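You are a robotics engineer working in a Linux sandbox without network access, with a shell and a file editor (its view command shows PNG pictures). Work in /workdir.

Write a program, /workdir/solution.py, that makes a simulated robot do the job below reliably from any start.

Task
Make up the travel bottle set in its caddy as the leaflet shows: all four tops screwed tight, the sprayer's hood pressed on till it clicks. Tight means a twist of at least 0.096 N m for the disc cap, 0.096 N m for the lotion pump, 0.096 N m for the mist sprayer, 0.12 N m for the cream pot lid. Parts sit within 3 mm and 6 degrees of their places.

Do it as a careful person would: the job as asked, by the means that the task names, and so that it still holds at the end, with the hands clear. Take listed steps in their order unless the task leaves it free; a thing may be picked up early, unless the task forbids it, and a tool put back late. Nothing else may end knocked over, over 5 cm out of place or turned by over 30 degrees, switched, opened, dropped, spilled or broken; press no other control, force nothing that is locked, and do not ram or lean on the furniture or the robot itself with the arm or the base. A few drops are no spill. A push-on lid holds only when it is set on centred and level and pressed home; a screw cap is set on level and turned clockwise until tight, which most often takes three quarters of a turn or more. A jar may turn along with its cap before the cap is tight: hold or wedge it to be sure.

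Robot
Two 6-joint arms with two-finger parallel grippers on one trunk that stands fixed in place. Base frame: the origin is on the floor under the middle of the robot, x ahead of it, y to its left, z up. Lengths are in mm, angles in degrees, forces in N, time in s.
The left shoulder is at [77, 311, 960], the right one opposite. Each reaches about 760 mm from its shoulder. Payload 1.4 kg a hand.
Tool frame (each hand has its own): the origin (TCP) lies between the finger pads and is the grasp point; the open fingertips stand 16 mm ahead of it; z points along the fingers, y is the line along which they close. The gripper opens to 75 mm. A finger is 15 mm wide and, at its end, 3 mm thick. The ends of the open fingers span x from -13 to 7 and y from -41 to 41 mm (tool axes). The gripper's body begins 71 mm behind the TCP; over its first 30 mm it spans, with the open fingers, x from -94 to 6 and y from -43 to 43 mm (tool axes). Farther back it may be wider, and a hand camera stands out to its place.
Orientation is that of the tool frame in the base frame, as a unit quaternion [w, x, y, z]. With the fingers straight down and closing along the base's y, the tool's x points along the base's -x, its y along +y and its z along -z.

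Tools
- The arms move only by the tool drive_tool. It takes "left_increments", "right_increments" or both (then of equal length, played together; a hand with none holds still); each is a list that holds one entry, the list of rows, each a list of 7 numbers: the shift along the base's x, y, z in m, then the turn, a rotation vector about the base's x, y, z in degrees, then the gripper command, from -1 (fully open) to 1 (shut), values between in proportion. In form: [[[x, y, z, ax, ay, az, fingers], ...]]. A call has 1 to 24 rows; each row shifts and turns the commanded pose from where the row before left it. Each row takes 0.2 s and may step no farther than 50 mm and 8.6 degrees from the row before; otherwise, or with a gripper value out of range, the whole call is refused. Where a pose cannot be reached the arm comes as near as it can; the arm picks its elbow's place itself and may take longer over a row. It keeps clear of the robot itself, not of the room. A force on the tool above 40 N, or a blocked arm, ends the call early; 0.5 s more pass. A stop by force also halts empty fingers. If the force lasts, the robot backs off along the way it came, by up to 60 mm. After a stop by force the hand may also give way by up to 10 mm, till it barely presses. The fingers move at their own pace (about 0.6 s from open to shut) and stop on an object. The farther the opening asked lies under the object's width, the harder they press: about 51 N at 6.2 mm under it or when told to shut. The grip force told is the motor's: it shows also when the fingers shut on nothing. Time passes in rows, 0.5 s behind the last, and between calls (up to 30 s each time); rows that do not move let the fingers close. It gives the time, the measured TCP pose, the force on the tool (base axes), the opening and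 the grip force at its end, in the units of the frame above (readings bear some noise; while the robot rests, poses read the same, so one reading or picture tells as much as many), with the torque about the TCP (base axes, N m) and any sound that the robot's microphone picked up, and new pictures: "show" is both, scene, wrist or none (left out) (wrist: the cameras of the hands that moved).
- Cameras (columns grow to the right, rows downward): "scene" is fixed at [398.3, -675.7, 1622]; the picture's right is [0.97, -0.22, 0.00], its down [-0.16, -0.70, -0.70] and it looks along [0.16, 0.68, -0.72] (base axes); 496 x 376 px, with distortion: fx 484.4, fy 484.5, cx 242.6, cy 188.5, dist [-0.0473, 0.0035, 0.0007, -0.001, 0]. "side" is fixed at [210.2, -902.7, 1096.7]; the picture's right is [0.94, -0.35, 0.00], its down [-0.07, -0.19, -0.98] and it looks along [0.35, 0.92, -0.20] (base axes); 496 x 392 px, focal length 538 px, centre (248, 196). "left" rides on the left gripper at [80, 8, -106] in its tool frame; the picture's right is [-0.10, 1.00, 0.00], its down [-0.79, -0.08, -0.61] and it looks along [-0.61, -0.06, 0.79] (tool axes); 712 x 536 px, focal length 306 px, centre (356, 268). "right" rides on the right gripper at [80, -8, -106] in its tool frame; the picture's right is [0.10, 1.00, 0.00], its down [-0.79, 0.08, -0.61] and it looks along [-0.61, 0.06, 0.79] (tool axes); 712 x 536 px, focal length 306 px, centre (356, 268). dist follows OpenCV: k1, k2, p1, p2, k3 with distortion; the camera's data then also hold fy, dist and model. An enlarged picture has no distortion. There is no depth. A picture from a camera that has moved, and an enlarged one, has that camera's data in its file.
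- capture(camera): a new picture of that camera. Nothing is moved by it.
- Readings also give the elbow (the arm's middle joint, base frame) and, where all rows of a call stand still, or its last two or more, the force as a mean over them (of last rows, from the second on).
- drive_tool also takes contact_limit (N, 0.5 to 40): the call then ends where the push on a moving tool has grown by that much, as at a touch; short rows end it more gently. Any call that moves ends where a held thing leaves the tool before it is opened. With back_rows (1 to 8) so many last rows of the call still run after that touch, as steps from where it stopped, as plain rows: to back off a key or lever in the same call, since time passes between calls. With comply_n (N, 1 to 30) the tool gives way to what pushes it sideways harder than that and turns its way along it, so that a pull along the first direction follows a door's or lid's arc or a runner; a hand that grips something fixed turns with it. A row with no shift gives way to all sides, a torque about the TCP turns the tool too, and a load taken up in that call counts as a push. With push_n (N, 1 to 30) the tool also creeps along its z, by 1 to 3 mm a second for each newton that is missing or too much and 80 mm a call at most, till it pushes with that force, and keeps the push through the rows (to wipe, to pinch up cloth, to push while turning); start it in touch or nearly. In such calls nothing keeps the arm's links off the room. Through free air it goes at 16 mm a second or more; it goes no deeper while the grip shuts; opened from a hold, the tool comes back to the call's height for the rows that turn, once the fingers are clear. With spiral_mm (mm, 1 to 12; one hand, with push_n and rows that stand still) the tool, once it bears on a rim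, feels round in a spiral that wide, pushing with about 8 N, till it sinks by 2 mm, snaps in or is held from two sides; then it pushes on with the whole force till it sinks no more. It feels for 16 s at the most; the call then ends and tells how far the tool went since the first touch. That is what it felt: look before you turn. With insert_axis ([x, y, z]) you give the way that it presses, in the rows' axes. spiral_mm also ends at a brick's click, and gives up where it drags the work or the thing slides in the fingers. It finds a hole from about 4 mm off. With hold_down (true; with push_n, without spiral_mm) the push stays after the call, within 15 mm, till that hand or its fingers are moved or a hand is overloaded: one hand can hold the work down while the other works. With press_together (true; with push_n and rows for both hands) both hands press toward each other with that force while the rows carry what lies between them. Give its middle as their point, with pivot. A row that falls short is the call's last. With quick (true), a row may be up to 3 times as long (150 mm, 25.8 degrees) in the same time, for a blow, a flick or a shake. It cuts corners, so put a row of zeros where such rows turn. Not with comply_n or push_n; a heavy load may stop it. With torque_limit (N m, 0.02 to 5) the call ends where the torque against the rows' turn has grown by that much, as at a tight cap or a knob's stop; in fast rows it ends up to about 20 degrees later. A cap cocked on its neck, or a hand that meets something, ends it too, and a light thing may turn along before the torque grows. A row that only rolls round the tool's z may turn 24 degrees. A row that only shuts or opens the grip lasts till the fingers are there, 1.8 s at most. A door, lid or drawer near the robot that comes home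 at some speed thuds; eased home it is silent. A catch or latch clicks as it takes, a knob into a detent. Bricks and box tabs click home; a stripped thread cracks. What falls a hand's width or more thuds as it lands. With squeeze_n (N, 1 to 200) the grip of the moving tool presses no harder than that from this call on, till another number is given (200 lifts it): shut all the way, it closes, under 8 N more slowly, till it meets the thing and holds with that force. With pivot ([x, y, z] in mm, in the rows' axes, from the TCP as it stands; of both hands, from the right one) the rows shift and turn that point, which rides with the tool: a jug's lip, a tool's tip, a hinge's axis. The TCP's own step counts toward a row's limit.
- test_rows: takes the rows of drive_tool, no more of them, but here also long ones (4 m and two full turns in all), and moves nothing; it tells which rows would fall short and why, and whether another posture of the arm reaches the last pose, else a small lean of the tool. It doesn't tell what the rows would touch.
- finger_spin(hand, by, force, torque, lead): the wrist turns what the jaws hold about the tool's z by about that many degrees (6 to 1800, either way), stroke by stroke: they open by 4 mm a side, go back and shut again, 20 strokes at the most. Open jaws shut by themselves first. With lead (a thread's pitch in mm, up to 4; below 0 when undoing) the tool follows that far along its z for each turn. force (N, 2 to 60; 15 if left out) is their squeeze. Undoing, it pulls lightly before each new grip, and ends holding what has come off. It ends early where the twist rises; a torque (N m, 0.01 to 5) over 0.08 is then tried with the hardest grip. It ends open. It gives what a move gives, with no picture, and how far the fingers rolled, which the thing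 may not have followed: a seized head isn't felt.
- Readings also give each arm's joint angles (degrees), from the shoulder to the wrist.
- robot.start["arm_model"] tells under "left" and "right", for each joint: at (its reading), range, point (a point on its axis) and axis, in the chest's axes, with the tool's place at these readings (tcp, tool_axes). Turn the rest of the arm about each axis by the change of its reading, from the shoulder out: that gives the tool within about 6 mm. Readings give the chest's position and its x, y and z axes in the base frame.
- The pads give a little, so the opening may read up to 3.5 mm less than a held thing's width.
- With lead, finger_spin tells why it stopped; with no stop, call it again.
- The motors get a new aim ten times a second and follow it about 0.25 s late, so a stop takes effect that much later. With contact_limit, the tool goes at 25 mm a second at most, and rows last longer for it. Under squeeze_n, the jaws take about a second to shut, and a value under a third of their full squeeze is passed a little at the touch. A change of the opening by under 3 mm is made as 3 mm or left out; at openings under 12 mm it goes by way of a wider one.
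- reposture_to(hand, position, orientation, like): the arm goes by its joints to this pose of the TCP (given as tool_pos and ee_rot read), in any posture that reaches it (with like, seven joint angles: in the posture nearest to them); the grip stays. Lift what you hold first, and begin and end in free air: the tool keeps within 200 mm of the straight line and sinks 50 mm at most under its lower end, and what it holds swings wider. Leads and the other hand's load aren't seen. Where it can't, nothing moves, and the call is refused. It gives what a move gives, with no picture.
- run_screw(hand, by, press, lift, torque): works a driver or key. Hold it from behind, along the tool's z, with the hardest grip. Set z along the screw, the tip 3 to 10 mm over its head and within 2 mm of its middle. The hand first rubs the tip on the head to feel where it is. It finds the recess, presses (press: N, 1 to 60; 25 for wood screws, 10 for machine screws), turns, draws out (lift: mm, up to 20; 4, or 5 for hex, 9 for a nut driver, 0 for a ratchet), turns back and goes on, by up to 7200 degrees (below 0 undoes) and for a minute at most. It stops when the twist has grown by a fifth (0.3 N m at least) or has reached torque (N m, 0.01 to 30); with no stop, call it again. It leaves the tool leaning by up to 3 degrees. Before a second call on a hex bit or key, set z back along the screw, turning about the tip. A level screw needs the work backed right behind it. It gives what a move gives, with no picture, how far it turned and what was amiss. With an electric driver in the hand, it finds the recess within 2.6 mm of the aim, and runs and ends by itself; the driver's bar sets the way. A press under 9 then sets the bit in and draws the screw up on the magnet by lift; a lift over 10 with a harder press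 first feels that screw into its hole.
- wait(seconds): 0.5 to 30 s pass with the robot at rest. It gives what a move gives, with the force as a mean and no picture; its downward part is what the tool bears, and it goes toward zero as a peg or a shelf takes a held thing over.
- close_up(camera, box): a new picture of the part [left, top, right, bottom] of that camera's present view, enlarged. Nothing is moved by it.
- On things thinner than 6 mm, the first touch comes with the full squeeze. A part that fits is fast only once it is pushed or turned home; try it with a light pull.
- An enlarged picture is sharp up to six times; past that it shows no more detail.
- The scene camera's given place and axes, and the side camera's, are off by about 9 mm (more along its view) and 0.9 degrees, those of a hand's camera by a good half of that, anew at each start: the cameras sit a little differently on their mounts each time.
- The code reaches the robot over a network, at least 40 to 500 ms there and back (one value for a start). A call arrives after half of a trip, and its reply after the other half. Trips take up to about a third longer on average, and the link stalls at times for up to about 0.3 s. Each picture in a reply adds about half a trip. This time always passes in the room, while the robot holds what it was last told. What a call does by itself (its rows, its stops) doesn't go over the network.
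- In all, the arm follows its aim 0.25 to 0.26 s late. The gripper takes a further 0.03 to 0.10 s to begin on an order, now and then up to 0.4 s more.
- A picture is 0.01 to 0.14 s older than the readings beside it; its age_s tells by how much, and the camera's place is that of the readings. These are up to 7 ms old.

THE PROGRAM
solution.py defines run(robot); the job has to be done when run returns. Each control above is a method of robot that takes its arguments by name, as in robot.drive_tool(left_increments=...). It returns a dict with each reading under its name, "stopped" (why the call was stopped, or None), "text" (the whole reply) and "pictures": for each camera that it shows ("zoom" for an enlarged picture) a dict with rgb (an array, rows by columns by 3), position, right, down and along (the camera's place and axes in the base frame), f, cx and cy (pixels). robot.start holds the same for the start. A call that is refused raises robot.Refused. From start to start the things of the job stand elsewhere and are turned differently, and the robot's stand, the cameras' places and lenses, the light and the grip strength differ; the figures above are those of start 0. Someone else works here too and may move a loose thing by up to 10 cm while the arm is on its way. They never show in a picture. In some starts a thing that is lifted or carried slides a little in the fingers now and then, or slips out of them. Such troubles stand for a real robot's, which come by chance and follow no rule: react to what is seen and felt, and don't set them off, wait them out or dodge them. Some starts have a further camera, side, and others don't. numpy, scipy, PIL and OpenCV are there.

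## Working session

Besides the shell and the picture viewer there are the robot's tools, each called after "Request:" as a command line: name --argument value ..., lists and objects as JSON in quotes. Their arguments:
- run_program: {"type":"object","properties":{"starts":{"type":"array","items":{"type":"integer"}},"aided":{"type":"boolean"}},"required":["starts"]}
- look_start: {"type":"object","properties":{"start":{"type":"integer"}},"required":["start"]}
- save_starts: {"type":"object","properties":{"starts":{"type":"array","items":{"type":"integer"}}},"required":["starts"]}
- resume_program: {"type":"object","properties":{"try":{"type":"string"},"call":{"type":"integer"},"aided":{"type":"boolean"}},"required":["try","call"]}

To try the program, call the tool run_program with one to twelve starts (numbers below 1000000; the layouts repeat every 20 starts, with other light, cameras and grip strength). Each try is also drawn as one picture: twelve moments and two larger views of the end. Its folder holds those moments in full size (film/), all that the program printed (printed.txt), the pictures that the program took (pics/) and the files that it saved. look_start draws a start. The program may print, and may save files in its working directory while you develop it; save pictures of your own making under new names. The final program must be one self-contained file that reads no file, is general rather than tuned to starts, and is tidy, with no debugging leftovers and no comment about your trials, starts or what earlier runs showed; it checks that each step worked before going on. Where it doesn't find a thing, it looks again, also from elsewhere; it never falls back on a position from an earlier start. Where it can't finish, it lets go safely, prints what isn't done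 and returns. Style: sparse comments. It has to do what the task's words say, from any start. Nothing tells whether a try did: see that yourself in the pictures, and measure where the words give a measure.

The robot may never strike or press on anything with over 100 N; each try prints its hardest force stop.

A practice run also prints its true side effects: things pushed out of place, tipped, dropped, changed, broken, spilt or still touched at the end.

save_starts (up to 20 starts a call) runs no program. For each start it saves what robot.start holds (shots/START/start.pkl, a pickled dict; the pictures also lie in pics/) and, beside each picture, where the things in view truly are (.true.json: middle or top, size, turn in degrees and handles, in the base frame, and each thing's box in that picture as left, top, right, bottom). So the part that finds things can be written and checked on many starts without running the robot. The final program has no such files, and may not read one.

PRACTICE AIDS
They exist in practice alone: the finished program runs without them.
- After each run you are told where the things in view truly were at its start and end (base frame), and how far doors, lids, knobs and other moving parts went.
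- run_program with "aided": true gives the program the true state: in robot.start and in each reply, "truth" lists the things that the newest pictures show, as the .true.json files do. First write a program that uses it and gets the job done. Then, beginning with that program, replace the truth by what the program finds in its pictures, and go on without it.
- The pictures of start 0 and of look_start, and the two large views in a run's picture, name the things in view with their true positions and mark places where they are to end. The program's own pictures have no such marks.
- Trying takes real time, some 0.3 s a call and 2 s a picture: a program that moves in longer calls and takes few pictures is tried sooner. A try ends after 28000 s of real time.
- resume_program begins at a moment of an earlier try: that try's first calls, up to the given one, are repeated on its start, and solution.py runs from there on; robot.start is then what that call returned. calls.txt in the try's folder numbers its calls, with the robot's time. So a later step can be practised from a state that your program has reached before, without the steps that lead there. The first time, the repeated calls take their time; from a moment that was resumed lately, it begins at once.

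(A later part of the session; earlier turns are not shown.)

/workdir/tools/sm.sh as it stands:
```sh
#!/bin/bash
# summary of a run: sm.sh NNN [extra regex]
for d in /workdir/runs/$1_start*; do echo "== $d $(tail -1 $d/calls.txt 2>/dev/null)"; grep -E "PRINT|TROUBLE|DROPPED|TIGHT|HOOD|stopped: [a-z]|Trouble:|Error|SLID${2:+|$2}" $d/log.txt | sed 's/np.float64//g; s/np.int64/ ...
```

Request:
run_program --starts '[49,50,51,52,53,54,55,56,57,59]' --aided true

```text
start 49: the program ran to its end; ended at 1825 s after 1198 calls; force stops 0; side effects: none; picture: runs/026_start49/film.png
truly, at the start (base frame, mm): green refill bottle middle [500.0, 235.0, 792.0], turned -90.0 degrees; orange refill bottle middle [500.0, 160.0, 792.0], turned -90.0 degrees; blue refill bottle middle [500.0, 85.0, 792.0], turned -90.0 degrees; pink cream pot middle [500.0, 5.0, 773.0], turned -90.0 degrees; disc cap middle [490.0, -75.0, 760.0], turned -90.0 degrees; lotion pump middle [656.0, -110.0, 803.0], turned -90.0 degrees; mist sprayer middle [660.0, -185.0, 802.0], turned -90.0 degrees; sprayer hood middle [555.0, -185.0, 761.0], turned 180.0 degrees; cream pot lid middle [480.0, -160.0, 756.0], turned -90.0 degrees; grey work board middle [575.0, 25.0, 777.0], turned -90.0 degrees; bottle caddy middle [655.0, 110.0, 765.0], turned -90.0 degrees
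truly, at the end (base frame, mm): green refill bottle middle [659.0, 208.0, 798.0], turned -95.0 degrees; orange refill bottle middle [653.0, 144.0, 798.0], turned -97.0 degrees; blue refill bottle middle [649.0, 80.0, 798.0], turned -95.0 degrees; pink cream pot middle [644.0, 14.0, 779.0], turned -96.0 degrees; disc cap middle [659.0, 208.0, 843.0], turned -61.0 degrees; lotion pump middle [650.0, 144.0, 820.0], turned -96.0 degrees; mist sprayer middle [649.0, 80.0, 819.0], turned -37.0 degrees; sprayer hood middle [649.0, 80.0, 861.0], turned 163.0 degrees; cream pot lid middle [644.0, 14.0, 803.0], turned -65.0 degrees; hair towel middle [576.0, 576.0, 763.0], its own corners [[556.0, 567.0, 745.0], [682.0, 479.0, 748.0], [667.0, 660.0, 745.0], [465.0, 712.0, 745.0]], 33% lying open
The set is made up.

start 50: the program ran to its end; ended at 1688 s after 1055 calls; force stops 0; side effects: none; picture: runs/026_start50/film.png
truly, at the start (base frame, mm): green refill bottle middle [500.0, 235.0, 792.0], turned -90.0 degrees; orange refill bottle middle [500.0, 160.0, 792.0], turned -90.0 degrees; blue refill bottle middle [500.0, 85.0, 792.0], turned -90.0 degrees; pink cream pot middle [500.0, 5.0, 773.0], turned -90.0 degrees; disc cap middle [490.0, -75.0, 760.0], turned -90.0 degrees; lotion pump middle [656.0, -110.0, 803.0], turned -90.0 degrees; mist sprayer middle [660.0, -185.0, 802.0], turned -90.0 degrees; sprayer hood middle [555.0, -185.0, 761.0], turned 180.0 degrees; cream pot lid middle [480.0, -160.0, 756.0], turned -90.0 degrees; grey work board middle [575.0, 25.0, 777.0], turned -90.0 degrees; bottle caddy middle [655.0, 110.0, 765.0], turned -90.0 degrees
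truly, at the end (base frame, mm): green refill bottle middle [653.0, 207.0, 798.0], turned -95.0 degrees; orange refill bottle middle [648.0, 143.0, 798.0], turned -97.0 degrees; blue refill bottle middle [643.0, 79.0, 798.0], turned -95.0 degrees; pink cream pot middle [638.0, 13.0, 779.0], turned -96.0 degrees; disc cap middle [653.0, 207.0, 843.0], turned -55.0 degrees; lotion pump middle [645.0, 144.0, 820.0], turned -98.0 degrees; mist sprayer middle [643.0, 79.0, 819.0], turned -54.0 degrees; sprayer hood middle [643.0, 79.0, 861.0], turned -135.0 degrees; cream pot lid middle [638.0, 13.0, 803.0], turned -88.0 degrees; hair towel middle [576.0, 576.0, 763.0], its own corners [[556.0, 567.0, 745.0], [682.0, 479.0, 748.0], [667.0, 660.0, 745.0], [465.0, 712.0, 745.0]], 33% lying open; bottle caddy middle [646.0, 111.0, 765.0], turned -94.0 degrees
The set is made up.

start 51: the program ran to its end; ended at 2214 s after 1332 calls; force stops 0; side effects: none; picture: runs/026_start51/film.png
truly, at the start (base frame, mm): green refill bottle middle [500.0, 235.0, 792.0], turned -90.0 degrees; orange refill bottle middle [500.0, 160.0, 792.0], turned -90.0 degrees; blue refill bottle middle [500.0, 85.0, 792.0], turned -90.0 degrees; pink cream pot middle [500.0, 5.0, 773.0], turned -90.0 degrees; disc cap middle [490.0, -75.0, 760.0], turned -90.0 degrees; lotion pump middle [656.0, -110.0, 803.0], turned -90.0 degrees; mist sprayer middle [660.0, -185.0, 802.0], turned -90.0 degrees; sprayer hood middle [555.0, -185.0, 761.0], turned 180.0 degrees; cream pot lid middle [480.0, -160.0, 756.0], turned -90.0 degrees; grey work board middle [575.0, 25.0, 777.0], turned -90.0 degrees; bottle caddy middle [655.0, 110.0, 765.0], turned -90.0 degrees
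truly, at the end (base frame, mm): green refill bottle middle [660.0, 208.0, 798.0], turned -93.0 degrees; orange refill bottle middle [657.0, 144.0, 798.0], turned -92.0 degrees; blue refill bottle middle [653.0, 79.0, 798.0], turned -93.0 degrees; pink cream pot middle [650.0, 14.0, 779.0], turned -95.0 degrees; disc cap middle [660.0, 208.0, 843.0], turned -58.0 degrees; lotion pump middle [653.0, 144.0, 820.0], turned -92.0 degrees; mist sprayer middle [653.0, 79.0, 819.0], turned -36.0 degrees; sprayer hood middle [653.0, 79.0, 861.0], turned -178.0 degrees; cream pot lid middle [650.0, 14.0, 803.0], turned -60.0 degrees; hair towel middle [576.0, 576.0, 763.0], its own corners [[556.0, 567.0, 745.0], [682.0, 479.0, 748.0], [667.0, 660.0, 745.0], [465.0, 712.0, 745.0]], 33% lying open
The set is made up.

start 52: the program ran to its end; ended at 1744 s after 1048 calls; force stops 0; side effects: none; picture: runs/026_start52/film.png
truly, at the start (base frame, mm): green refill bottle middle [500.0, 235.0, 792.0], turned -90.0 degrees; orange refill bottle middle [500.0, 160.0, 792.0], turned -90.0 degrees; blue refill bottle middle [500.0, 85.0, 792.0], turned -90.0 degrees; pink cream pot middle [500.0, 5.0, 773.0], turned -90.0 degrees; disc cap middle [490.0, -75.0, 760.0], turned -90.0 degrees; lotion pump middle [656.0, -110.0, 803.0], turned -90.0 degrees; mist sprayer middle [660.0, -185.0, 802.0], turned -90.0 degrees; sprayer hood middle [555.0, -185.0, 761.0], turned 180.0 degrees; cream pot lid middle [480.0, -160.0, 756.0], turned -90.0 degrees; grey work board middle [575.0, 25.0, 777.0], turned -90.0 degrees; hair towel middle [576.0, 576.0, 763.0], its own corners [[556.0, 567.0, 745.0], [682.0, 479.0, 748.0], [667.0, 660.0, 745.0],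 [465.0, 712.0, 745.0]], 33% lying open
truly, at the end (base frame, mm): green refill bottle middle [656.0, 208.0, 798.0], turned -97.0 degrees; orange refill bottle middle [652.0, 144.0, 798.0], turned -97.0 degrees; blue refill bottle middle [647.0, 81.0, 798.0], turned -96.0 degrees; pink cream pot middle [642.0, 15.0, 779.0], turned -97.0 degrees; disc cap middle [656.0, 208.0, 843.0], turned -62.0 degrees; lotion pump middle [648.0, 145.0, 820.0], turned -96.0 degrees; mist sprayer middle [647.0, 81.0, 819.0], turned -56.0 degrees; sprayer hood middle [647.0, 81.0, 861.0], turned -172.0 degrees; cream pot lid middle [642.0, 15.0, 803.0], turned -44.0 degrees; hair towel middle [576.0, 576.0, 763.0], its own corners [[556.0, 567.0, 745.0], [682.0, 479.0, 748.0], [667.0, 660.0, 745.0], [465.0, 712.0, 745.0]], 33% lying open; bottle caddy middle [649.0, 112.0, 765.0], turned -94.0 degrees
The set is made up.

start 53: the program ran to its end; ended at 1722 s after 1111 calls; force stops 0; side effects: none; picture: runs/026_start53/film.png
truly, at the start (base frame, mm): green refill bottle middle [500.0, 235.0, 792.0], turned -90.0 degrees; orange refill bottle middle [500.0, 160.0, 792.0], turned -90.0 degrees; blue refill bottle middle [500.0, 85.0, 792.0], turned -90.0 degrees; pink cream pot middle [500.0, 5.0, 773.0], turned -90.0 degrees; disc cap middle [490.0, -75.0, 760.0], turned -90.0 degrees; lotion pump middle [656.0, -110.0, 803.0], turned -90.0 degrees; mist sprayer middle [660.0, -185.0, 802.0], turned -90.0 degrees; sprayer hood middle [555.0, -185.0, 761.0], turned 180.0 degrees; cream pot lid middle [480.0, -160.0, 756.0], turned -90.0 degrees; grey work board middle [575.0, 25.0, 777.0], turned -90.0 degrees; hair towel middle [576.0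, 576.0, 763.0], its own corners [[556.0, 567.0, 745.0], [682.0, 479.0, 748.0], [667.0, 660.0, 745.0], [465.0, 712.0, 745.0]], 33% lying open
truly, at the end (base frame, mm): green refill bottle middle [653.0, 209.0, 798.0], turned -92.0 degrees; orange refill bottle middle [651.0, 145.0, 798.0], turned -93.0 degrees; blue refill bottle middle [649.0, 82.0, 798.0], turned -91.0 degrees; pink cream pot middle [647.0, 15.0, 779.0], turned -94.0 degrees; disc cap middle [653.0, 209.0, 843.0], turned -49.0 degrees; lotion pump middle [648.0, 145.0, 820.0], turned -89.0 degrees; mist sprayer middle [649.0, 82.0, 819.0], turned -40.0 degrees; sprayer hood middle [649.0, 82.0, 861.0], turned -118.0 degrees; cream pot lid middle [647.0, 15.0, 803.0], turned -90.0 degrees; hair towel middle [576.0, 576.0, 763.0], its own corners [[556.0, 567.0, 745.0], [682.0, 479.0, 748.0], [667.0, 660.0, 745.0], [465.0, 712.0, 745.0]], 33% lying open; bottle caddy middle [650.0, 113.0, 765.0], turned -92.0 degrees
The set is made up.

start 54: the program ran to its end; ended at 1578 s after 1007 calls; force stops 0; side effects: none; picture: runs/026_start54/film.png
truly, at the start (base frame, mm): green refill bottle middle [500.0, 235.0, 792.0], turned -90.0 degrees; orange refill bottle middle [500.0, 160.0, 792.0], turned -90.0 degrees; blue refill bottle middle [500.0, 85.0, 792.0], turned -90.0 degrees; pink cream pot middle [500.0, 5.0, 773.0], turned -90.0 degrees; disc cap middle [490.0, -75.0, 760.0], turned -90.0 degrees; lotion pump middle [656.0, -110.0, 803.0], turned -90.0 degrees; mist sprayer middle [660.0, -185.0, 802.0], turned -90.0 degrees; sprayer hood middle [555.0, -185.0, 761.0], turned 180.0 degrees; cream pot lid middle [480.0, -160.0, 756.0], turned -90.0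 degrees; grey work board middle [575.0, 25.0, 777.0], turned -90.0 degrees; bottle caddy middle [655.0, 110.0, 765.0], turned -90.0 degrees
truly, at the end (base frame, mm): green refill bottle middle [664.0, 208.0, 798.0], turned -94.0 degrees; orange refill bottle middle [662.0, 144.0, 798.0], turned -94.0 degrees; blue refill bottle middle [659.0, 80.0, 798.0], turned -93.0 degrees; pink cream pot middle [656.0, 14.0, 779.0], turned -95.0 degrees; disc cap middle [664.0, 208.0, 843.0], turned -37.0 degrees; lotion pump middle [658.0, 144.0, 820.0], turned -94.0 degrees; mist sprayer middle [659.0, 80.0, 819.0], turned -33.0 degrees; sprayer hood middle [659.0, 80.0, 861.0], turned -122.0 degrees; cream pot lid middle [656.0, 14.0, 803.0], turned -92.0 degrees; hair towel middle [576.0, 576.0, 763.0], its own corners [[556.0, 567.0, 745.0], [682.0, 479.0, 748.0], [667.0, 660.0, 745.0], [465.0, 712.0, 745.0]], 33% lying open; bottle caddy middle [660.0, 112.0, 765.0], turned -93.0 degrees
The set is made up.

start 55: the program ran to its end; ended at 1926 s after 1077 calls; force stops 0; side effects: none; picture: runs/026_start55/film.png
truly, at the start (base frame, mm): green refill bottle middle [500.0, 235.0, 792.0], turned -90.0 degrees; orange refill bottle middle [500.0, 160.0, 792.0], turned -90.0 degrees; blue refill bottle middle [500.0, 85.0, 792.0], turned -90.0 degrees; pink cream pot middle [500.0, 5.0, 773.0], turned -90.0 degrees; disc cap middle [490.0, -75.0, 760.0], turned -90.0 degrees; lotion pump middle [656.0, -110.0, 803.0], turned -90.0 degrees; mist sprayer middle [660.0, -185.0, 802.0], turned -90.0 degrees; sprayer hood middle [555.0, -185.0, 761.0], turned 180.0 degrees; cream pot lid middle [480.0, -160.0, 756.0], turned -90.0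 degrees; hair towel middle [576.0, 576.0, 763.0], its own corners [[556.0, 567.0, 745.0], [682.0, 479.0, 748.0], [667.0, 660.0, 745.0], [465.0, 712.0, 745.0]], 33% lying open
truly, at the end (base frame, mm): green refill bottle middle [659.0, 208.0, 798.0], turned -92.0 degrees; orange refill bottle middle [657.0, 144.0, 798.0], turned -94.0 degrees; blue refill bottle middle [654.0, 81.0, 798.0], turned -93.0 degrees; pink cream pot middle [652.0, 14.0, 779.0], turned -94.0 degrees; disc cap middle [659.0, 208.0, 843.0], turned -57.0 degrees; lotion pump middle [653.0, 144.0, 820.0], turned -94.0 degrees; mist sprayer middle [654.0, 81.0, 819.0], turned -35.0 degrees; sprayer hood middle [654.0, 81.0, 861.0], turned 178.0 degrees; cream pot lid middle [652.0, 14.0, 803.0], turned -64.0 degrees; hair towel middle [576.0, 576.0, 763.0], its own corners [[556.0, 567.0, 745.0], [682.0, 479.0, 748.0], [667.0, 660.0, 745.0], [465.0, 712.0, 745.0]], 33% lying open; bottle caddy middle [656.0, 112.0, 765.0], turned -92.0 degrees
The set is made up.

start 56: the program ran to its end; ended at 2551 s after 1329 calls; force stops 0; side effects: none; picture: runs/026_start56/film.png
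truly, at the start (base frame, mm): green refill bottle middle [500.0, 235.0, 792.0], turned -90.0 degrees; orange refill bottle middle [500.0, 160.0, 792.0], turned -90.0 degrees; blue refill bottle middle [500.0, 85.0, 792.0], turned -90.0 degrees; pink cream pot middle [500.0, 5.0, 773.0], turned -90.0 degrees; disc cap middle [490.0, -75.0, 760.0], turned -90.0 degrees; lotion pump middle [656.0, -110.0, 803.0], turned -90.0 degrees; mist sprayer middle [660.0, -185.0, 802.0], turned -90.0 degrees; sprayer hood middle [555.0, -185.0, 761.0], turned 180.0 degrees; cream pot lid middle [480.0, -160.0, 756.0], turned -90.0 degrees; grey work board middle [575.0, 25.0, 777.0], turned -90.0 degrees; bottle caddy middle [655.0, 110.0, 765.0], turned -90.0 degrees
truly, at the end (base frame, mm): green refill bottle middle [658.0, 209.0, 798.0], turned -94.0 degrees; orange refill bottle middle [656.0, 146.0, 798.0], turned -93.0 degrees; blue refill bottle middle [654.0, 81.0, 798.0], turned -93.0 degrees; pink cream pot middle [651.0, 15.0, 779.0], turned -94.0 degrees; disc cap middle [658.0, 209.0, 843.0], turned -59.0 degrees; lotion pump middle [653.0, 146.0, 820.0], turned -92.0 degrees; mist sprayer middle [654.0, 81.0, 819.0], turned -43.0 degrees; sprayer hood middle [654.0, 81.0, 861.0], turned 170.0 degrees; cream pot lid middle [651.0, 15.0, 803.0], turned -98.0 degrees; hair towel middle [576.0, 576.0, 763.0], its own corners [[556.0, 567.0, 745.0], [682.0, 479.0, 748.0], [667.0, 660.0, 745.0], [465.0, 712.0, 745.0]], 33% lying open
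The set is made up.

start 57: the program ran to its end; ended at 2177 s after 1092 calls; force stops 0; side effects: none; picture: runs/026_start57/film.png
truly, at the start (base frame, mm): green refill bottle middle [500.0, 235.0, 792.0], turned -90.0 degrees; orange refill bottle middle [500.0, 160.0, 792.0], turned -90.0 degrees; blue refill bottle middle [500.0, 85.0, 792.0], turned -90.0 degrees; pink cream pot middle [500.0, 5.0, 773.0], turned -90.0 degrees; disc cap middle [490.0, -75.0, 760.0], turned -90.0 degrees; lotion pump middle [656.0, -110.0, 803.0], turned -90.0 degrees; mist sprayer middle [660.0, -185.0, 802.0], turned -90.0 degrees; sprayer hood middle [555.0, -185.0, 761.0], turned 180.0 degrees; cream pot lid middle [480.0, -160.0, 756.0], turned -90.0 degrees; grey work board middle [575.0, 25.0, 777.0], turned -90.0 degrees; bottle caddy middle [655.0, 110.0, 765.0], turned -90.0 degrees
truly, at the end (base frame, mm): green refill bottle middle [660.0, 208.0, 798.0], turned -93.0 degrees; orange refill bottle middle [656.0, 143.0, 798.0], turned -94.0 degrees; blue refill bottle middle [654.0, 79.0, 798.0], turned -93.0 degrees; pink cream pot middle [650.0, 14.0, 779.0], turned -95.0 degrees; disc cap middle [660.0, 208.0, 843.0], turned -54.0 degrees; lotion pump middle [652.0, 143.0, 820.0], turned -93.0 degrees; mist sprayer middle [654.0, 79.0, 819.0], turned -36.0 degrees; sprayer hood middle [654.0, 79.0, 861.0], turned -176.0 degrees; cream pot lid middle [650.0, 14.0, 803.0], turned -56.0 degrees; hair towel middle [576.0, 576.0, 763.0], its own corners [[556.0, 567.0, 745.0], [682.0, 479.0, 748.0], [667.0, 660.0, 745.0], [465.0, 712.0, 745.0]], 33% lying open
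The set is made up.

start 59: the program ran to its end; ended at 2236 s after 1269 calls; force stops 0; side effects: none; picture: runs/026_start59/film.png
truly, at the start (base frame, mm): green refill bottle middle [500.0, 235.0, 792.0], turned -90.0 degrees; orange refill bottle middle [500.0, 160.0, 792.0], turned -90.0 degrees; blue refill bottle middle [500.0, 85.0, 792.0], turned -90.0 degrees; pink cream pot middle [500.0, 5.0, 773.0], turned -90.0 degrees; disc cap middle [490.0, -75.0, 760.0], turned -90.0 degrees; lotion pump middle [656.0, -110.0, 803.0], turned -90.0 degrees; mist sprayer middle [660.0, -185.0, 802.0], turned -90.0 degrees; sprayer hood middle [555.0, -185.0, 761.0], turned 180.0 degrees; cream pot lid middle [480.0, -160.0, 756.0], turned -90.0 degrees; grey work board middle [575.0, 25.0, 777.0], turned -90.0 degrees; bottle caddy middle [655.0, 110.0, 765.0], turned -90.0 degrees
truly, at the end (base frame, mm): green refill bottle middle [658.0, 207.0, 798.0], turned -94.0 degrees; orange refill bottle middle [656.0, 143.0, 798.0], turned -94.0 degrees; blue refill bottle middle [654.0, 79.0, 798.0], turned -93.0 degrees; pink cream pot middle [651.0, 13.0, 779.0], turned -94.0 degrees; disc cap middle [658.0, 207.0, 843.0], turned -54.0 degrees; lotion pump middle [652.0, 143.0, 820.0], turned -91.0 degrees; mist sprayer middle [654.0, 79.0, 819.0], turned -47.0 degrees; sprayer hood middle [654.0, 79.0, 861.0], turned -178.0 degrees; cream pot lid middle [651.0, 13.0, 803.0], turned -45.0 degrees; hair towel middle [576.0, 576.0, 763.0], its own corners [[556.0, 567.0, 745.0], [682.0, 479.0, 748.0], [667.0, 660.0, 745.0], [465.0, 712.0, 745.0]], 33% lying open
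The set is made up.
```

```bash
cd /workdir; tools/sm.sh 026 "poor look|seen" | grep -v "^HOOD\|PRINT" | cut -c1-130;  grep -h "landed\|seen" runs/026*/log.txt | awk '$3>2.0'
cp -r src /tmp/src_v7
```

```text
== /workdir/runs/026_start49 1198 1824.8 s drive_tool
TIGHT disc 1 642.0 height 76.9 caddy [659.01  97.7  735.26] -1.596028410814215
TIGHT pump 1 728.0 height 76.9 caddy [655.62  99.63 735.25] -3.3979977136164727
TIGHT sprayer 1 678.0 height 76.8 caddy [655.53  99.83 735.25] -3.5886283095623983
TIGHT lid 1 718.5 height 40.7 caddy [654.98 101.52 735.26] -4.579475014024228
== /workdir/runs/026_start50 1055 1688.4 s drive_tool
TIGHT disc 1 651.5 height 76.9 caddy [675.56 103.5  770.86] -0.7741890004044771
TIGHT pump 1 678.0 height 76.8 caddy [675.14 103.91 770.85] -0.9771681915727637
TIGHT sprayer 1 717.5 height 76.8 caddy [673.47 104.5  770.84] -2.01836712848318
TIGHT lid 1 721.5 height 40.7 caddy [674.82 105.83 770.84] -2.442558763523889
== /workdir/runs/026_start51 1332 2214.4 s drive_tool
SLID pot [ 0.09 -0.2  -3.92 -0.05 -0.56  0.04]
   seen 0.1
TIGHT disc 1 639.0 height 77.3 caddy [658.26 125.21 721.16] 0.42907971341580703
TROUBLE ['pump'] the fingers did not close on the pump
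TROUBLE ['pump'] the fingers did not close on the pump
TIGHT pump 1 300.5 height 76.9 caddy [658.92 126.36 721.14] -0.5700086117043072
TIGHT sprayer 1 681.0 height 76.6 caddy [658.5  126.29 721.14] -1.1658675025462621
TIGHT lid 1 714.0 height 40.6 caddy [658.84 127.5  721.14] -2.1736402077523795
== /workdir/runs/026_start52 1048 1744.0 s drive_tool
SLID green [-0.02 -0.02 -3.33  0.03 -2.05  0.08]
   seen 0.4
TIGHT disc 1 639.0 height 77.3 caddy [659.66 116.89 756.04] -1.1292956233832712
TIGHT pump 1 719.5 height 77.0 caddy [658.99 117.5  756.04] -2.051102137064676
TIGHT sprayer 1 711.5 height 76.8 caddy [657.32 118.64 756.03] -3.2015537304545423
TIGHT lid 1 684.0 height 40.6 caddy [656.8  119.68 756.02] -4.058925822373004
== /workdir/runs/026_start53 1111 1722.4 s drive_tool
TIGHT disc 1 624.0 height 77.1 caddy [676.05 115.95 756.82] -0.7867737990251528
      poor look 0.43
TIGHT pump 1 661.5 height 77.1 caddy [673.68 117.05 756.82] -0.4620396086615255
TIGHT sprayer 1 684.0 height 76.8 caddy [671.98 117.6  756.81] -0.9538251734641318
      poor look 0.47
      poor look 0.49
TIGHT lid 1 717.0 height 40.6 caddy [671.74 119.67 756.8 ] -1.7496516242214313
== /workdir/runs/026_start54 1007 1578.2 s drive_tool
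TIGHT disc 1 618.0 height 77.2 caddy [659.85 116.1  744.53] 0.3376366885028523
TIGHT pump 1 663.0 height 76.9 caddy [659.96 116.6  744.53] 0.16238926045047714
TIGHT sprayer 1 672.0 height 76.8 caddy [659.98 116.99 744.52] -0.10567343882204254
TIGHT lid 1 715.5 height 40.6 caddy [665.68 119.46 744.52] -1.8193684649568094
== /workdir/runs/026_start55 1077 1926.2 s drive_tool
TIGHT disc 1 636.0 height 77.3 caddy [649.04 108.26 784.  ] -1.1247125590223037
TIGHT pump 1 714.0 height 76.8 caddy [648.51 109.4  784.  ] -1.7833787854239567
TIGHT sprayer 1 676.5 height 76.7 caddy [647.91 109.12 783.99] -2.359182087367323
TIGHT lid 1 715.5 height 40.6 caddy [650.17 112.21 784.01] -2.6232472008129104
== /workdir/runs/026_start56 1329 2551.0 s drive_tool
TIGHT disc 1 643.5 height 76.7 caddy [647.7  110.94 722.03] 0.9306442074947505
TIGHT pump 1 1124.5 height 76.8 caddy [647.48 111.01 722.03] 0.1886131868760941
TIGHT sprayer 1 687.0 height 76.7 caddy [647.6  111.29 722.02] -0.35827366997929716
TIGHT lid 1 743.0 height 40.6 caddy [649.64 113.63 722.02] -1.0474116738293573
== /workdir/runs/026_start57 1092 2176.6 s drive_tool
TIGHT disc 1 633.0 height 77.4 caddy [652.67 104.04 730.13] -1.6441111639625166
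TIGHT pump 1 729.5 height 76.9 caddy [653.53 104.66 730.13] -2.2297526196206308
TIGHT sprayer 1 673.5 height 76.6 caddy [653.17 105.17 730.12] -2.707190195734124
TIGHT lid 1 710.0 height 40.7 caddy [653.48 106.8  730.12] -3.540328535758559
== /workdir/runs/026_start59 1269 2235.5 s drive_tool
TIGHT disc 1 630.0 height 77.2 caddy [675.99 108.12 754.32] 0.09661181095169546
TIGHT pump 1 837.0 height 77.1 caddy [675.22 108.58 754.31] -0.43153868157577024
TIGHT sprayer 1 699.5 height 76.6 caddy [674.92 108.9  754.31] -0.6603291533252259
TIGHT lid 1 695.0 height 40.7 caddy [674.73 110.17 754.29] -1.204181161448313
   landed pot 4.4 0
   landed green 4.2 0
```

```bash
cd /workdir; for s in 026_start51 026_start56 026_start59 025_start47; do echo == $s; grep  "stroke pump\|height\|closed pump\|lowered\|landed pump\|SLID\|TROUBLE\|SWING" runs/$s/log.txt | sed -n '/landed pump/,/TIGHT pump/p' | sed 's/caddy \[.*//' | cut -c1-130; done
```

```text
== 026_start51
   landed pump 0.6 0
   stroke pump 18 [-0.01  0.01 -0.03] base 0.04 25.2
SWING left 56 -64 36
   height 82.7 yaw -14 
      closed pump 24.8 [ 0.63 -0.17  1.37  0.2  -0.37  0.29]
   stroke pump 69 [ 0.01  0.01  0.01 -0.    0.03 -0.03 -0.01  0.01] base 0.04 24.8
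   height 82.2 yaw -82 
      closed pump 25.0 [ 1.64 -0.22  1.09  0.1  -0.15  0.04]
   stroke pump 6 [ 0.03 -0.07] base 0.04 25.0
   height 82.2 yaw -95 
      closed pump 25.0 [-0.37  0.63  0.68 -0.02  0.05  0.08]
   stroke pump 102 [-0.02  0.01 -0.01 -0.05  0.   -0.02 -0.01 -0.02  0.04 -0.02] base 0.04 25.0
   height 81.3 yaw 174 
      closed pump 25.0 [-0.13 -0.13  1.14 -0.05  0.   -0.02]
   stroke pump 90 [-0.02 -0.03  0.    0.02  0.01  0.02 -0.02  0.   -0.01] base 0.04 25.0
   height 80.6 yaw 82 
      closed pump 24.8 [ 1.58  0.24  2.42  0.18  0.26 -0.17]
   stroke pump 9 [-0.01 -0.01 -0.01] base 0.04 24.8
   height 80.1 yaw 73 
      closed pump 24.8 [ 2.38 -0.    6.73  0.07 -0.36  0.28]
      lowered [ 2.28 -0.47  6.17 -0.04 -0.75 -0.21]
      closed pump 24.8 [ 0.14  0.18  2.05 -0.04 -0.22  0.07]
   stroke pump 6 [-0.05 -0.01] base 0.03 24.8
   height 80.5 yaw 68 
      closed pump 25.0 [ 0.28 -0.85  0.43 -0.13 -0.22  0.01]
   stroke pump 6 [ 0.01 -0.03] base 0.03 25.0
   height 80.4 yaw 60 
      closed pump 25.0 [-0.28  0.79  3.65  0.03  0.07  0.24]
      lowered [-0.2   0.34  2.11 -0.02 -0.06 -0.01]
   stroke pump 102 [ 0.03  0.   -0.01 -0.01 -0.01  0.04 -0.01  0.05  0.02  0.07] base 0.04 25.0
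   height 79.5 yaw -40 
TROUBLE ['pump'] the fingers did not close on the pump
SWING left 56 -64 36
   height 79.5 yaw -41 
      closed pump 23.3 [ 5.57 -1.42  8.77 -0.11 -0.29  0.11]
      lowered [ 5.62 -1.42  9.36 -0.22 -0.42 -0.03]
      closed pump 23.9 [ 5.16 -1.1   8.36 -0.11 -0.3   0.14]
      lowered [ 5.14 -1.23  8.36 -0.11 -0.3   0.17]
      closed pump 22.7 [ 5.09 -1.5   9.74 -0.28 -0.76  0.09]
      lowered [ 5.08 -1.65  9.44 -0.43 -0.73  0.1 ]
   stroke pump 45 [-0.04 -0.04 -0.03  0.03 -0.04  0.03] base 0.04 15.5
   height 78.8 yaw -80 
      closed pump 24.8 [ 2.26 -0.55  8.4   0.01 -0.07 -0.  ]
      lowered [ 2.26 -0.55  8.4   0.01 -0.07 -0.  ]
      closed pump 24.6 [ 3.05 -0.15  9.16 -0.09 -0.24  0.12]
      lowered [ 3.04 -0.28  9.18 -0.1  -0.24  0.16]
      closed pump 24.6 [ 3.02 -0.73  9.73 -0.18 -0.24  0.13]
      lowered [ 3.14 -0.46  9.76 -0.11 -0.29  0.14]
   stroke pump 3 [0.] base 0.04 24.6
   height 79.2 yaw -82 
TROUBLE ['pump'] the fingers did not close on the pump
SWING left 62 -68 40
   height 78.6 yaw -78 
      closed pump 24.8 [-0.6  -0.3  -1.4  -0.11  0.26  0.02]
   stroke pump 9 [-0.01 -0.01  0.01] base 0.04 24.8
   height 79.1 yaw -80 
      closed pump 25.0 [ 0.82  0.46  1.44  0.36 -0.17  0.03]
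   stroke pump 111 [ 0.02 -0.02  0.    0.   -0.06  0.   -0.01 -0.05 -0.03 -0.03 -0.06] base 0.03 25.0
   height 78.1 yaw 167 
      closed pump 25.0 [ 0.7  -0.01 -0.25 -0.05  0.    0.15]
   stroke pump 111 [-0.03 -0.02 -0.01 -0.02  0.02 -0.01  0.    0.02 -0.01  0.04  0.01] base 0.03 25.0
   height 77.2 yaw 56 
      closed pump 24.8 [-0.19 -0.43 -1.38  0.09  0.2  -0.09]
   stroke pump 58.5 [0.   0.05 0.01 0.05 0.09 0.14 0.14 0.1  0.12 0.17 0.11 0.14 0.13 0.16 0.18 0.26] base 0.03 24.8
   height 76.5 yaw -1 
TIGHT pump 1 300.5 height 76.9 
== 026_start56
   landed pump 0.7 0
   stroke pump 15 [-0.01 -0.02  0.03] base 0.04 24.9
SWING left 56 -64 36
   height 82.7 yaw -13 
      closed pump 24.9 [ 0.42  0.34  1.99  0.04 -0.14  0.1 ]
   stroke pump 72 [ 0.   -0.01 -0.01  0.03  0.03  0.    0.    0.03] base 0.04 24.9
   height 82.0 yaw -83 
      closed pump 24.9 [-0.29 -0.59  0.66 -0.16 -0.15 -0.05]
   stroke pump 3 [-0.01] base 0.04 24.9
   height 82.0 yaw -86 
      closed pump 25.1 [ 0.04 -0.38 -0.88 -0.15 -0.07 -0.05]
   stroke pump 3 [-0.04] base 0.04 25.1
   height 82.0 yaw -89 
      closed pump 24.9 [-0.01 -0.    0.46  0.61  0.11  0.16]
   stroke pump 96 [-0.02 -0.03 -0.02  0.04 -0.01  0.03 -0.03  0.    0.03  0.03] base 0.04 24.9
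   height 81.2 yaw 176 
      closed pump 24.9 [-0.67 -0.11 -0.72  0.33  0.28  0.23]
   stroke pump 96 [-0.02  0.01  0.    0.01  0.   -0.05  0.01  0.03  0.    0.04] base 0.04 24.9
   height 80.4 yaw 81 
      closed pump 24.9 [ 0.46  0.12 -1.09  0.1  -0.05  0.19]
   stroke pump 3 [-0.02] base 0.04 24.9
   height 80.4 yaw 79 
      closed pump 24.9 [-1.09  0.12 -2.91  0.04  0.45 -0.02]
   stroke pump 3 [0.] base 0.04 24.9
   height 80.4 yaw 77 
      closed pump 24.9 [-0.23 -0.19 -0.29  0.1   0.06 -0.15]
   stroke pump 3 [0.01] base 0.04 24.9
   height 80.4 yaw 74 
      closed pump 24.9 [-0.85 -0.45 -0.99 -0.11  0.3   0.1 ]
   stroke pump 3 [-0.01] base 0.04 24.9
   height 80.3 yaw 71 
      closed pump 24.6 [-0.84 -0.34  1.76  0.06 -0.03 -0.25]
   stroke pump 3 [-0.01] base 0.04 24.6
   height 80.2 yaw 69 
      closed pump 24.9 [ 0.75 -0.44  2.66 -0.13 -0.63 -0.1 ]
   stroke pump 3 [-0.03] base 0.04 24.9
   height 80.2 yaw 67 
      closed pump 24.9 [-0.66 -0.49  0.32  0.11  0.22  0.2 ]
   stroke pump 3 [-0.02] base 0.04 24.9
   height 80.2 yaw 65 
      closed pump 24.9 [ 0.7  -0.48  3.37 -0.16 -0.28  0.21]
      lowered [ 0.69 -0.37  2.26 -0.15 -0.28  0.17]
   stroke pump 3 [0.] base 0.04 24.9
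   height 80.2 yaw 61 
      closed pump 25.1 [ 0.48 -0.46  1.66  0.02 -0.25 -0.17]
   stroke pump 96 [ 0.02 -0.03 -0.02  0.01 -0.01  0.01  0.04  0.03 -0.01  0.03] base 0.04 25.1
   height 79.3 yaw -33 
      closed pump 24.6 [ 0.05 -0.55  0.64 -0.1   0.08  0.07]
   stroke pump 48 [-0.02 -0.02 -0.01  0.03  0.    0.04] base 0.04 24.6
   height 79.0 yaw -79 
      closed pump 24.9 [-0.42  0.01 -3.08 -0.27 -0.02  0.18]
   stroke pump 3 [-0.01] base 0.04 24.9
   height 79.0 yaw -80 
      closed pump 25.1 [-1.24 -0.37 -3.72 -0.09  0.24 -0.33]
   stroke pump 3 [-0.02] base 0.04 24.9
   height 78.9 yaw -82 
      closed pump 24.9 [ 0.23 -0.1   2.6  -0.08 -0.12  0.18]
   stroke pump 3 [-0.03] base 0.04 24.9
   height 78.9 yaw -83 
      closed pump 25.1 [-0.19  0.25 -1.57 -0.06  0.43 -0.03]
   stroke pump 3 [0.] base 0.04 25.1
   height 78.8 yaw -86 
      closed pump 24.9 [ 0.9   0.34  1.68 -0.14 -0.02  0.01]
   stroke pump 3 [-0.02] base 0.04 24.9
   height 78.9 yaw -87 
      closed pump 25.1 [ 0.66  0.12  2.74 -0.06 -0.46 -0.09]
   stroke pump 3 [-0.01] base 0.04 25.1
   height 78.9 yaw -91 
      closed pump 24.9 [-0.35 -0.04  2.49 -0.28 -0.22 -0.19]
   stroke pump 96 [-0.03  0.01 -0.05  0.01 -0.02  0.   -0.01 -0.01  0.   -0.05] base 0.04 24.9
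   height 78.1 yaw 173 
      closed pump 24.9 [-0.22 -0.09 -2.66 -0.01  0.13  0.15]
   stroke pump 96 [-0.01 -0.03  0.   -0.03  0.01 -0.02  0.01  0.01  0.01 -0.01] base 0.04 24.9
   height 77.3 yaw 79 
      closed pump 24.9 [-0.32  0.58 -1.9   0.25 -0.17  0.1 ]
   stroke pump 3 [-0.01] base 0.04 24.9
   height 77.3 yaw 77 
      closed pump 24.9 [ 0.17  0.46 -2.68  0.07  0.12  0.16]
   stroke pump 3 [0.03] base 0.04 24.9
   height 77.2 yaw 75 
      closed pump 24.6 [ 0.25 -0.5   3.87 -0.13 -0.42  0.02]
      lowered [ 0.27 -0.38  3.47 -0.07 -0.28  0.03]
   stroke pump 3 [0.01] base 0.04 24.6
   height 77.3 yaw 72 
      closed pump 24.6 [ 0.88 -0.2   2.3  -0.1  -0.52 -0.  ]
   stroke pump 3 [0.] base 0.04 24.6
   height 77.2 yaw 69 
      closed pump 24.9 [-0.71  0.44 -1.99 -0.01  0.2   0.36]
   stroke pump 3 [0.] base 0.04 24.9
   height 77.2 yaw 68 
      closed pump 24.9 [ 0.14 -0.51  0.74 -0.23 -0.26  0.05]
   stroke pump 3 [0.04] base 0.04 24.9
   height 77.3 yaw 65 
      closed pump 25.1 [ 0.46  0.32  1.29 -0.07 -0.37  0.32]
   stroke pump 3 [0.01] base 0.04 25.1
   height 77.2 yaw 62 
      closed pump 25.1 [-0.64  0.39  1.71  0.02 -0.01 -0.09]
   stroke pump 64.5 [-0.03 -0.04  0.02  0.02  0.07  0.09  0.04  0.1   0.07  0.1   0.13  0.12  0.09  0.08  0.14  0.17  0.13  0.16  
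   height 76.6 yaw -0 
TIGHT pump 1 1124.5 height 76.8 
== 026_start59
   landed pump 0.3 0
   stroke pump 21 [ 0.   -0.01  0.01 -0.02] base 0.04 25.0
SWING left 56 -64 36
   height 82.7 yaw -17 
      closed pump 24.8 [-0.32 -0.01 -0.11 -0.21 -0.02  0.11]
   stroke pump 66 [ 0.03  0.   -0.04  0.01  0.02  0.   -0.03] base 0.04 24.8
   height 82.1 yaw -82 
      closed pump 25.0 [-0.57 -0.36 -2.29 -0.22  0.51  0.14]
   stroke pump 6 [-0.01 -0.03] base 0.04 25.0
   height 82.2 yaw -89 
      closed pump 25.2 [-0.65  0.48 -4.53  0.16  0.1  -0.08]
      closed pump 25.0 [ 0.13 -0.23  1.32 -0.12 -0.26  0.07]
   stroke pump 102 [-0.04  0.   -0.01 -0.01  0.04 -0.01 -0.01 -0.01  0.02  0.  ] base 0.04 25.0
   height 81.4 yaw 173 
      closed pump 25.0 [-0.28  0.21 -0.99  0.14 -0.13  0.42]
   stroke pump 96 [ 0.01 -0.01  0.01  0.02 -0.01  0.04 -0.01 -0.04 -0.02 -0.03] base 0.04 25.0
   height 80.4 yaw 79 
      closed pump 25.0 [-0.6  -0.74 -2.91  0.11  0.45 -0.24]
   stroke pump 6 [-0.01  0.01] base 0.04 25.0
   height 80.4 yaw 74 
      closed pump 24.8 [ 0.61 -0.7   0.25  0.02  0.16 -0.18]
   stroke pump 6 [ 0.01 -0.04] base 0.04 24.8
   height 80.4 yaw 63 
      closed pump 25.0 [ 1.23 -0.52 -1.08 -0.1  -0.13 -0.1 ]
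   stroke pump 6 [-0.02  0.02] base 0.04 25.0
   height 80.4 yaw 60 
      closed pump 25.2 [-1.21 -0.05 -5.74  0.4   0.43  0.22]
      closed pump 25.0 [ 0.76 -2.63  1.58 -0.07 -0.03  0.06]
   stroke pump 105 [-0.04  0.06 -0.03 -0.01  0.02  0.03  0.01  0.02  0.02 -0.01 -0.01] base 0.04 25.0
   height 79.5 yaw -42 
      closed pump 24.6 [ 3.26 -1.87  1.82 -0.18  0.16  0.11]
      closed pump 24.6 [ 3.95  0.26  2.86  0.15 -0.15  0.43]
      closed pump 24.6 [ 0.1  -0.77  0.48 -0.1   0.07 -0.21]
   stroke pump 39 [ 0.04 -0.01 -0.01  0.    0.02] base 0.03 24.6
   height 79.2 yaw -77 
      closed pump 24.8 [ 0.65 -0.1   0.14 -0.05 -0.11  0.05]
   stroke pump 6 [-0.01 -0.01] base 0.03 24.8
   height 79.0 yaw -82 
      closed pump 25.0 [-0.75  0.53 -1.27  0.08  0.15 -0.02]
   stroke pump 9 [ 0.03 -0.01  0.01] base 0.03 25.0
   height 79.2 yaw -93 
      closed pump 24.8 [-0.12  0.02 -3.52  0.01  0.16  0.09]
   stroke pump 105 [ 0.02 -0.03  0.   -0.06  0.    0.03  0.01  0.01  0.   -0.01  0.02] base 0.03 24.8
   height 78.2 yaw 165 
      closed pump 25.2 [-3.    1.03 -2.36  0.15  0.18 -0.02]
   stroke pump 87 [-0.07 -0.01  0.    0.02  0.    0.    0.03 -0.01  0.05] base 0.03 25.0
   height 77.5 yaw 81 
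      closed pump 25.0 [ 0.08  0.25 -2.    0.11  0.29 -0.12]
   stroke pump 6 [ 0.02 -0.03] base 0.03 25.0
   height 77.4 yaw 76 
      closed pump 24.8 [ 0.19 -0.73  3.8  -0.05 -0.11 -0.02]
      lowered [ 0.18 -0.36  1.71 -0.01 -0.14 -0.04]
   stroke pump 9 [ 0.    0.   -0.01] base 0.03 24.8
   height 77.4 yaw 68 
      closed pump 25.0 [-0.26 -0.11  1.18  0.02 -0.01  0.12]
   stroke pump 9 [-0.01  0.03 -0.02] base 0.03 25.0
   height 77.4 yaw 58 
      closed pump 25.0 [ 0.98  0.11 -1.28 -0.01  0.26  0.1 ]
   stroke pump 57.0 [ 0.02 -0.02 -0.02  0.03  0.1   0.1   0.13  0.16  0.12  0.13  0.18  0.18  0.18  0.16  0.19] base 0.03 25.0
   height 77.0 yaw 2 
TIGHT pump 1 837.0 height 77.1 
== 025_start47
   landed pump 1.5 0
   stroke pump 21 [-0.02  0.01  0.02  0.  ] base 0.04 25.1
SWING left 56 -68 36
   height 82.7 yaw -17 
      closed pump 24.8 [-0.66  0.07 -1.76  0.11  0.37  0.05]
   stroke pump 69.0 [-0.03 -0.02  0.    0.06  0.01 -0.02  0.01  0.    0.  ] base 0.04 24.8
   height 82.0 yaw -85 
      closed pump 25.1 [-0.57 -0.   -4.93  0.07  0.14  0.02]
      closed pump 25.1 [-1.08  0.42 -2.54  0.01  0.53  0.22]
   stroke pump 6 [-0.01  0.02] base 0.04 25.1
   height 82.2 yaw -92 
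      closed pump 24.8 [-0.36 -0.    3.18 -0.16 -0.11  0.2 ]
      lowered [-0.18 -0.21  1.02 -0.14  0.05  0.06]
   stroke pump 105 [-0.02  0.    0.01 -0.02  0.01  0.   -0.02 -0.03  0.02  0.    0.02] base 0.04 24.8
   height 81.2 yaw 166 
      closed pump 24.8 [-0.01 -0.89 -0.01  0.03  0.17 -0.24]
   stroke pump 90 [ 0.   -0.02 -0.04  0.05  0.02  0.03 -0.01 -0.01  0.02] base 0.04 24.8
   height 80.2 yaw 78 
      closed pump 24.8 [-0.07  0.31 -0.27 -0.2  -0.19 -0.15]
   stroke pump 6 [-0.02 -0.02] base 0.04 24.8
   height 80.3 yaw 74 
      closed pump 24.8 [ 0.04  0.1   1.26  0.09 -0.04 -0.08]
   stroke pump 6 [0.02 0.03] base 0.04 24.8
   height 80.2 yaw 69 
      closed pump 24.8 [-0.34  0.34 -1.04  0.1   0.22  0.17]
   stroke pump 6 [-0.01 -0.03] base 0.04 24.8
   height 80.4 yaw 60 
      closed pump 24.8 [ 0.59 -0.43  2.98  0.2   0.4   0.13]
   stroke pump 105 [-0.01  0.02  0.01  0.   -0.05 -0.01  0.   -0.01 -0.01  0.    0.  ] base 0.04 24.8
   height 79.5 yaw -42 
      closed pump 24.8 [-0.79  0.53 -1.27 -0.04  0.18  0.17]
   stroke pump 42 [ 0.    0.01  0.03 -0.03  0.  ] base 0.04 24.8
   height 79.0 yaw -82 
      closed pump 24.8 [ 0.4  -0.45  0.3  -0.13  0.07 -0.03]
   stroke pump 6 [-0.05 -0.03] base 0.04 24.8
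   height 79.2 yaw -90 
      closed pump 24.8 [ 1.93 -0.88  5.19 -0.06 -0.08  0.05]
      lowered [ 1.93 -0.88  5.19 -0.06 -0.08  0.05]
      closed pump 24.8 [ 2.41 -0.74  7.08 -0.17 -0.19  0.17]
      lowered [ 2.26 -0.98  6.8  -0.2  -0.21  0.08]
      closed pump 24.8 [ 1.56 -0.26  5.99  0.12  0.04  0.16]
      lowered [ 1.56 -0.34  5.99  0.12  0.04  0.2 ]
   stroke pump 105 [-0.01 -0.01  0.04  0.01 -0.02  0.01  0.01  0.   -0.02 -0.02  0.01] base 0.04 24.8
   height 78.3 yaw 170 
      closed pump 24.8 [ 0.2  -0.51  1.77 -0.18 -0.11  0.18]
   stroke pump 93 [-0.04  0.   -0.04  0.01  0.    0.01  0.    0.    0.01  0.02] base 0.04 24.8
   height 77.3 yaw 79 
      closed pump 24.8 [-0.11  0.29 -1.13  0.13  0.03  0.04]
   stroke pump 6 [-0.05  0.01] base 0.04 24.8
   height 77.2 yaw 75 
      closed pump 24.8 [-0.12 -1.08  2.46  0.23 -0.15  0.28]
   stroke pump 6 [0.02 0.01] base 0.04 24.8
   height 77.3 yaw 65 
      closed pump 24.8 [-0.78 -0.76  2.29  0.25 -0.2   0.  ]
   stroke pump 6 [ 0.   -0.04] base 0.04 24.8
   height 77.4 yaw 61 
      closed pump 24.8 [-0.75  0.14  1.24  0.17  0.18 -0.13]
   stroke pump 66.0 [ 0.02  0.01  0.   -0.02  0.06  0.05  0.02  0.1   0.11  0.11  0.15  0.12  0.14  0.27] base 0.04 24.8
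   height 76.8 yaw -2 
TIGHT pump 1 835.0 height 76.9 
```

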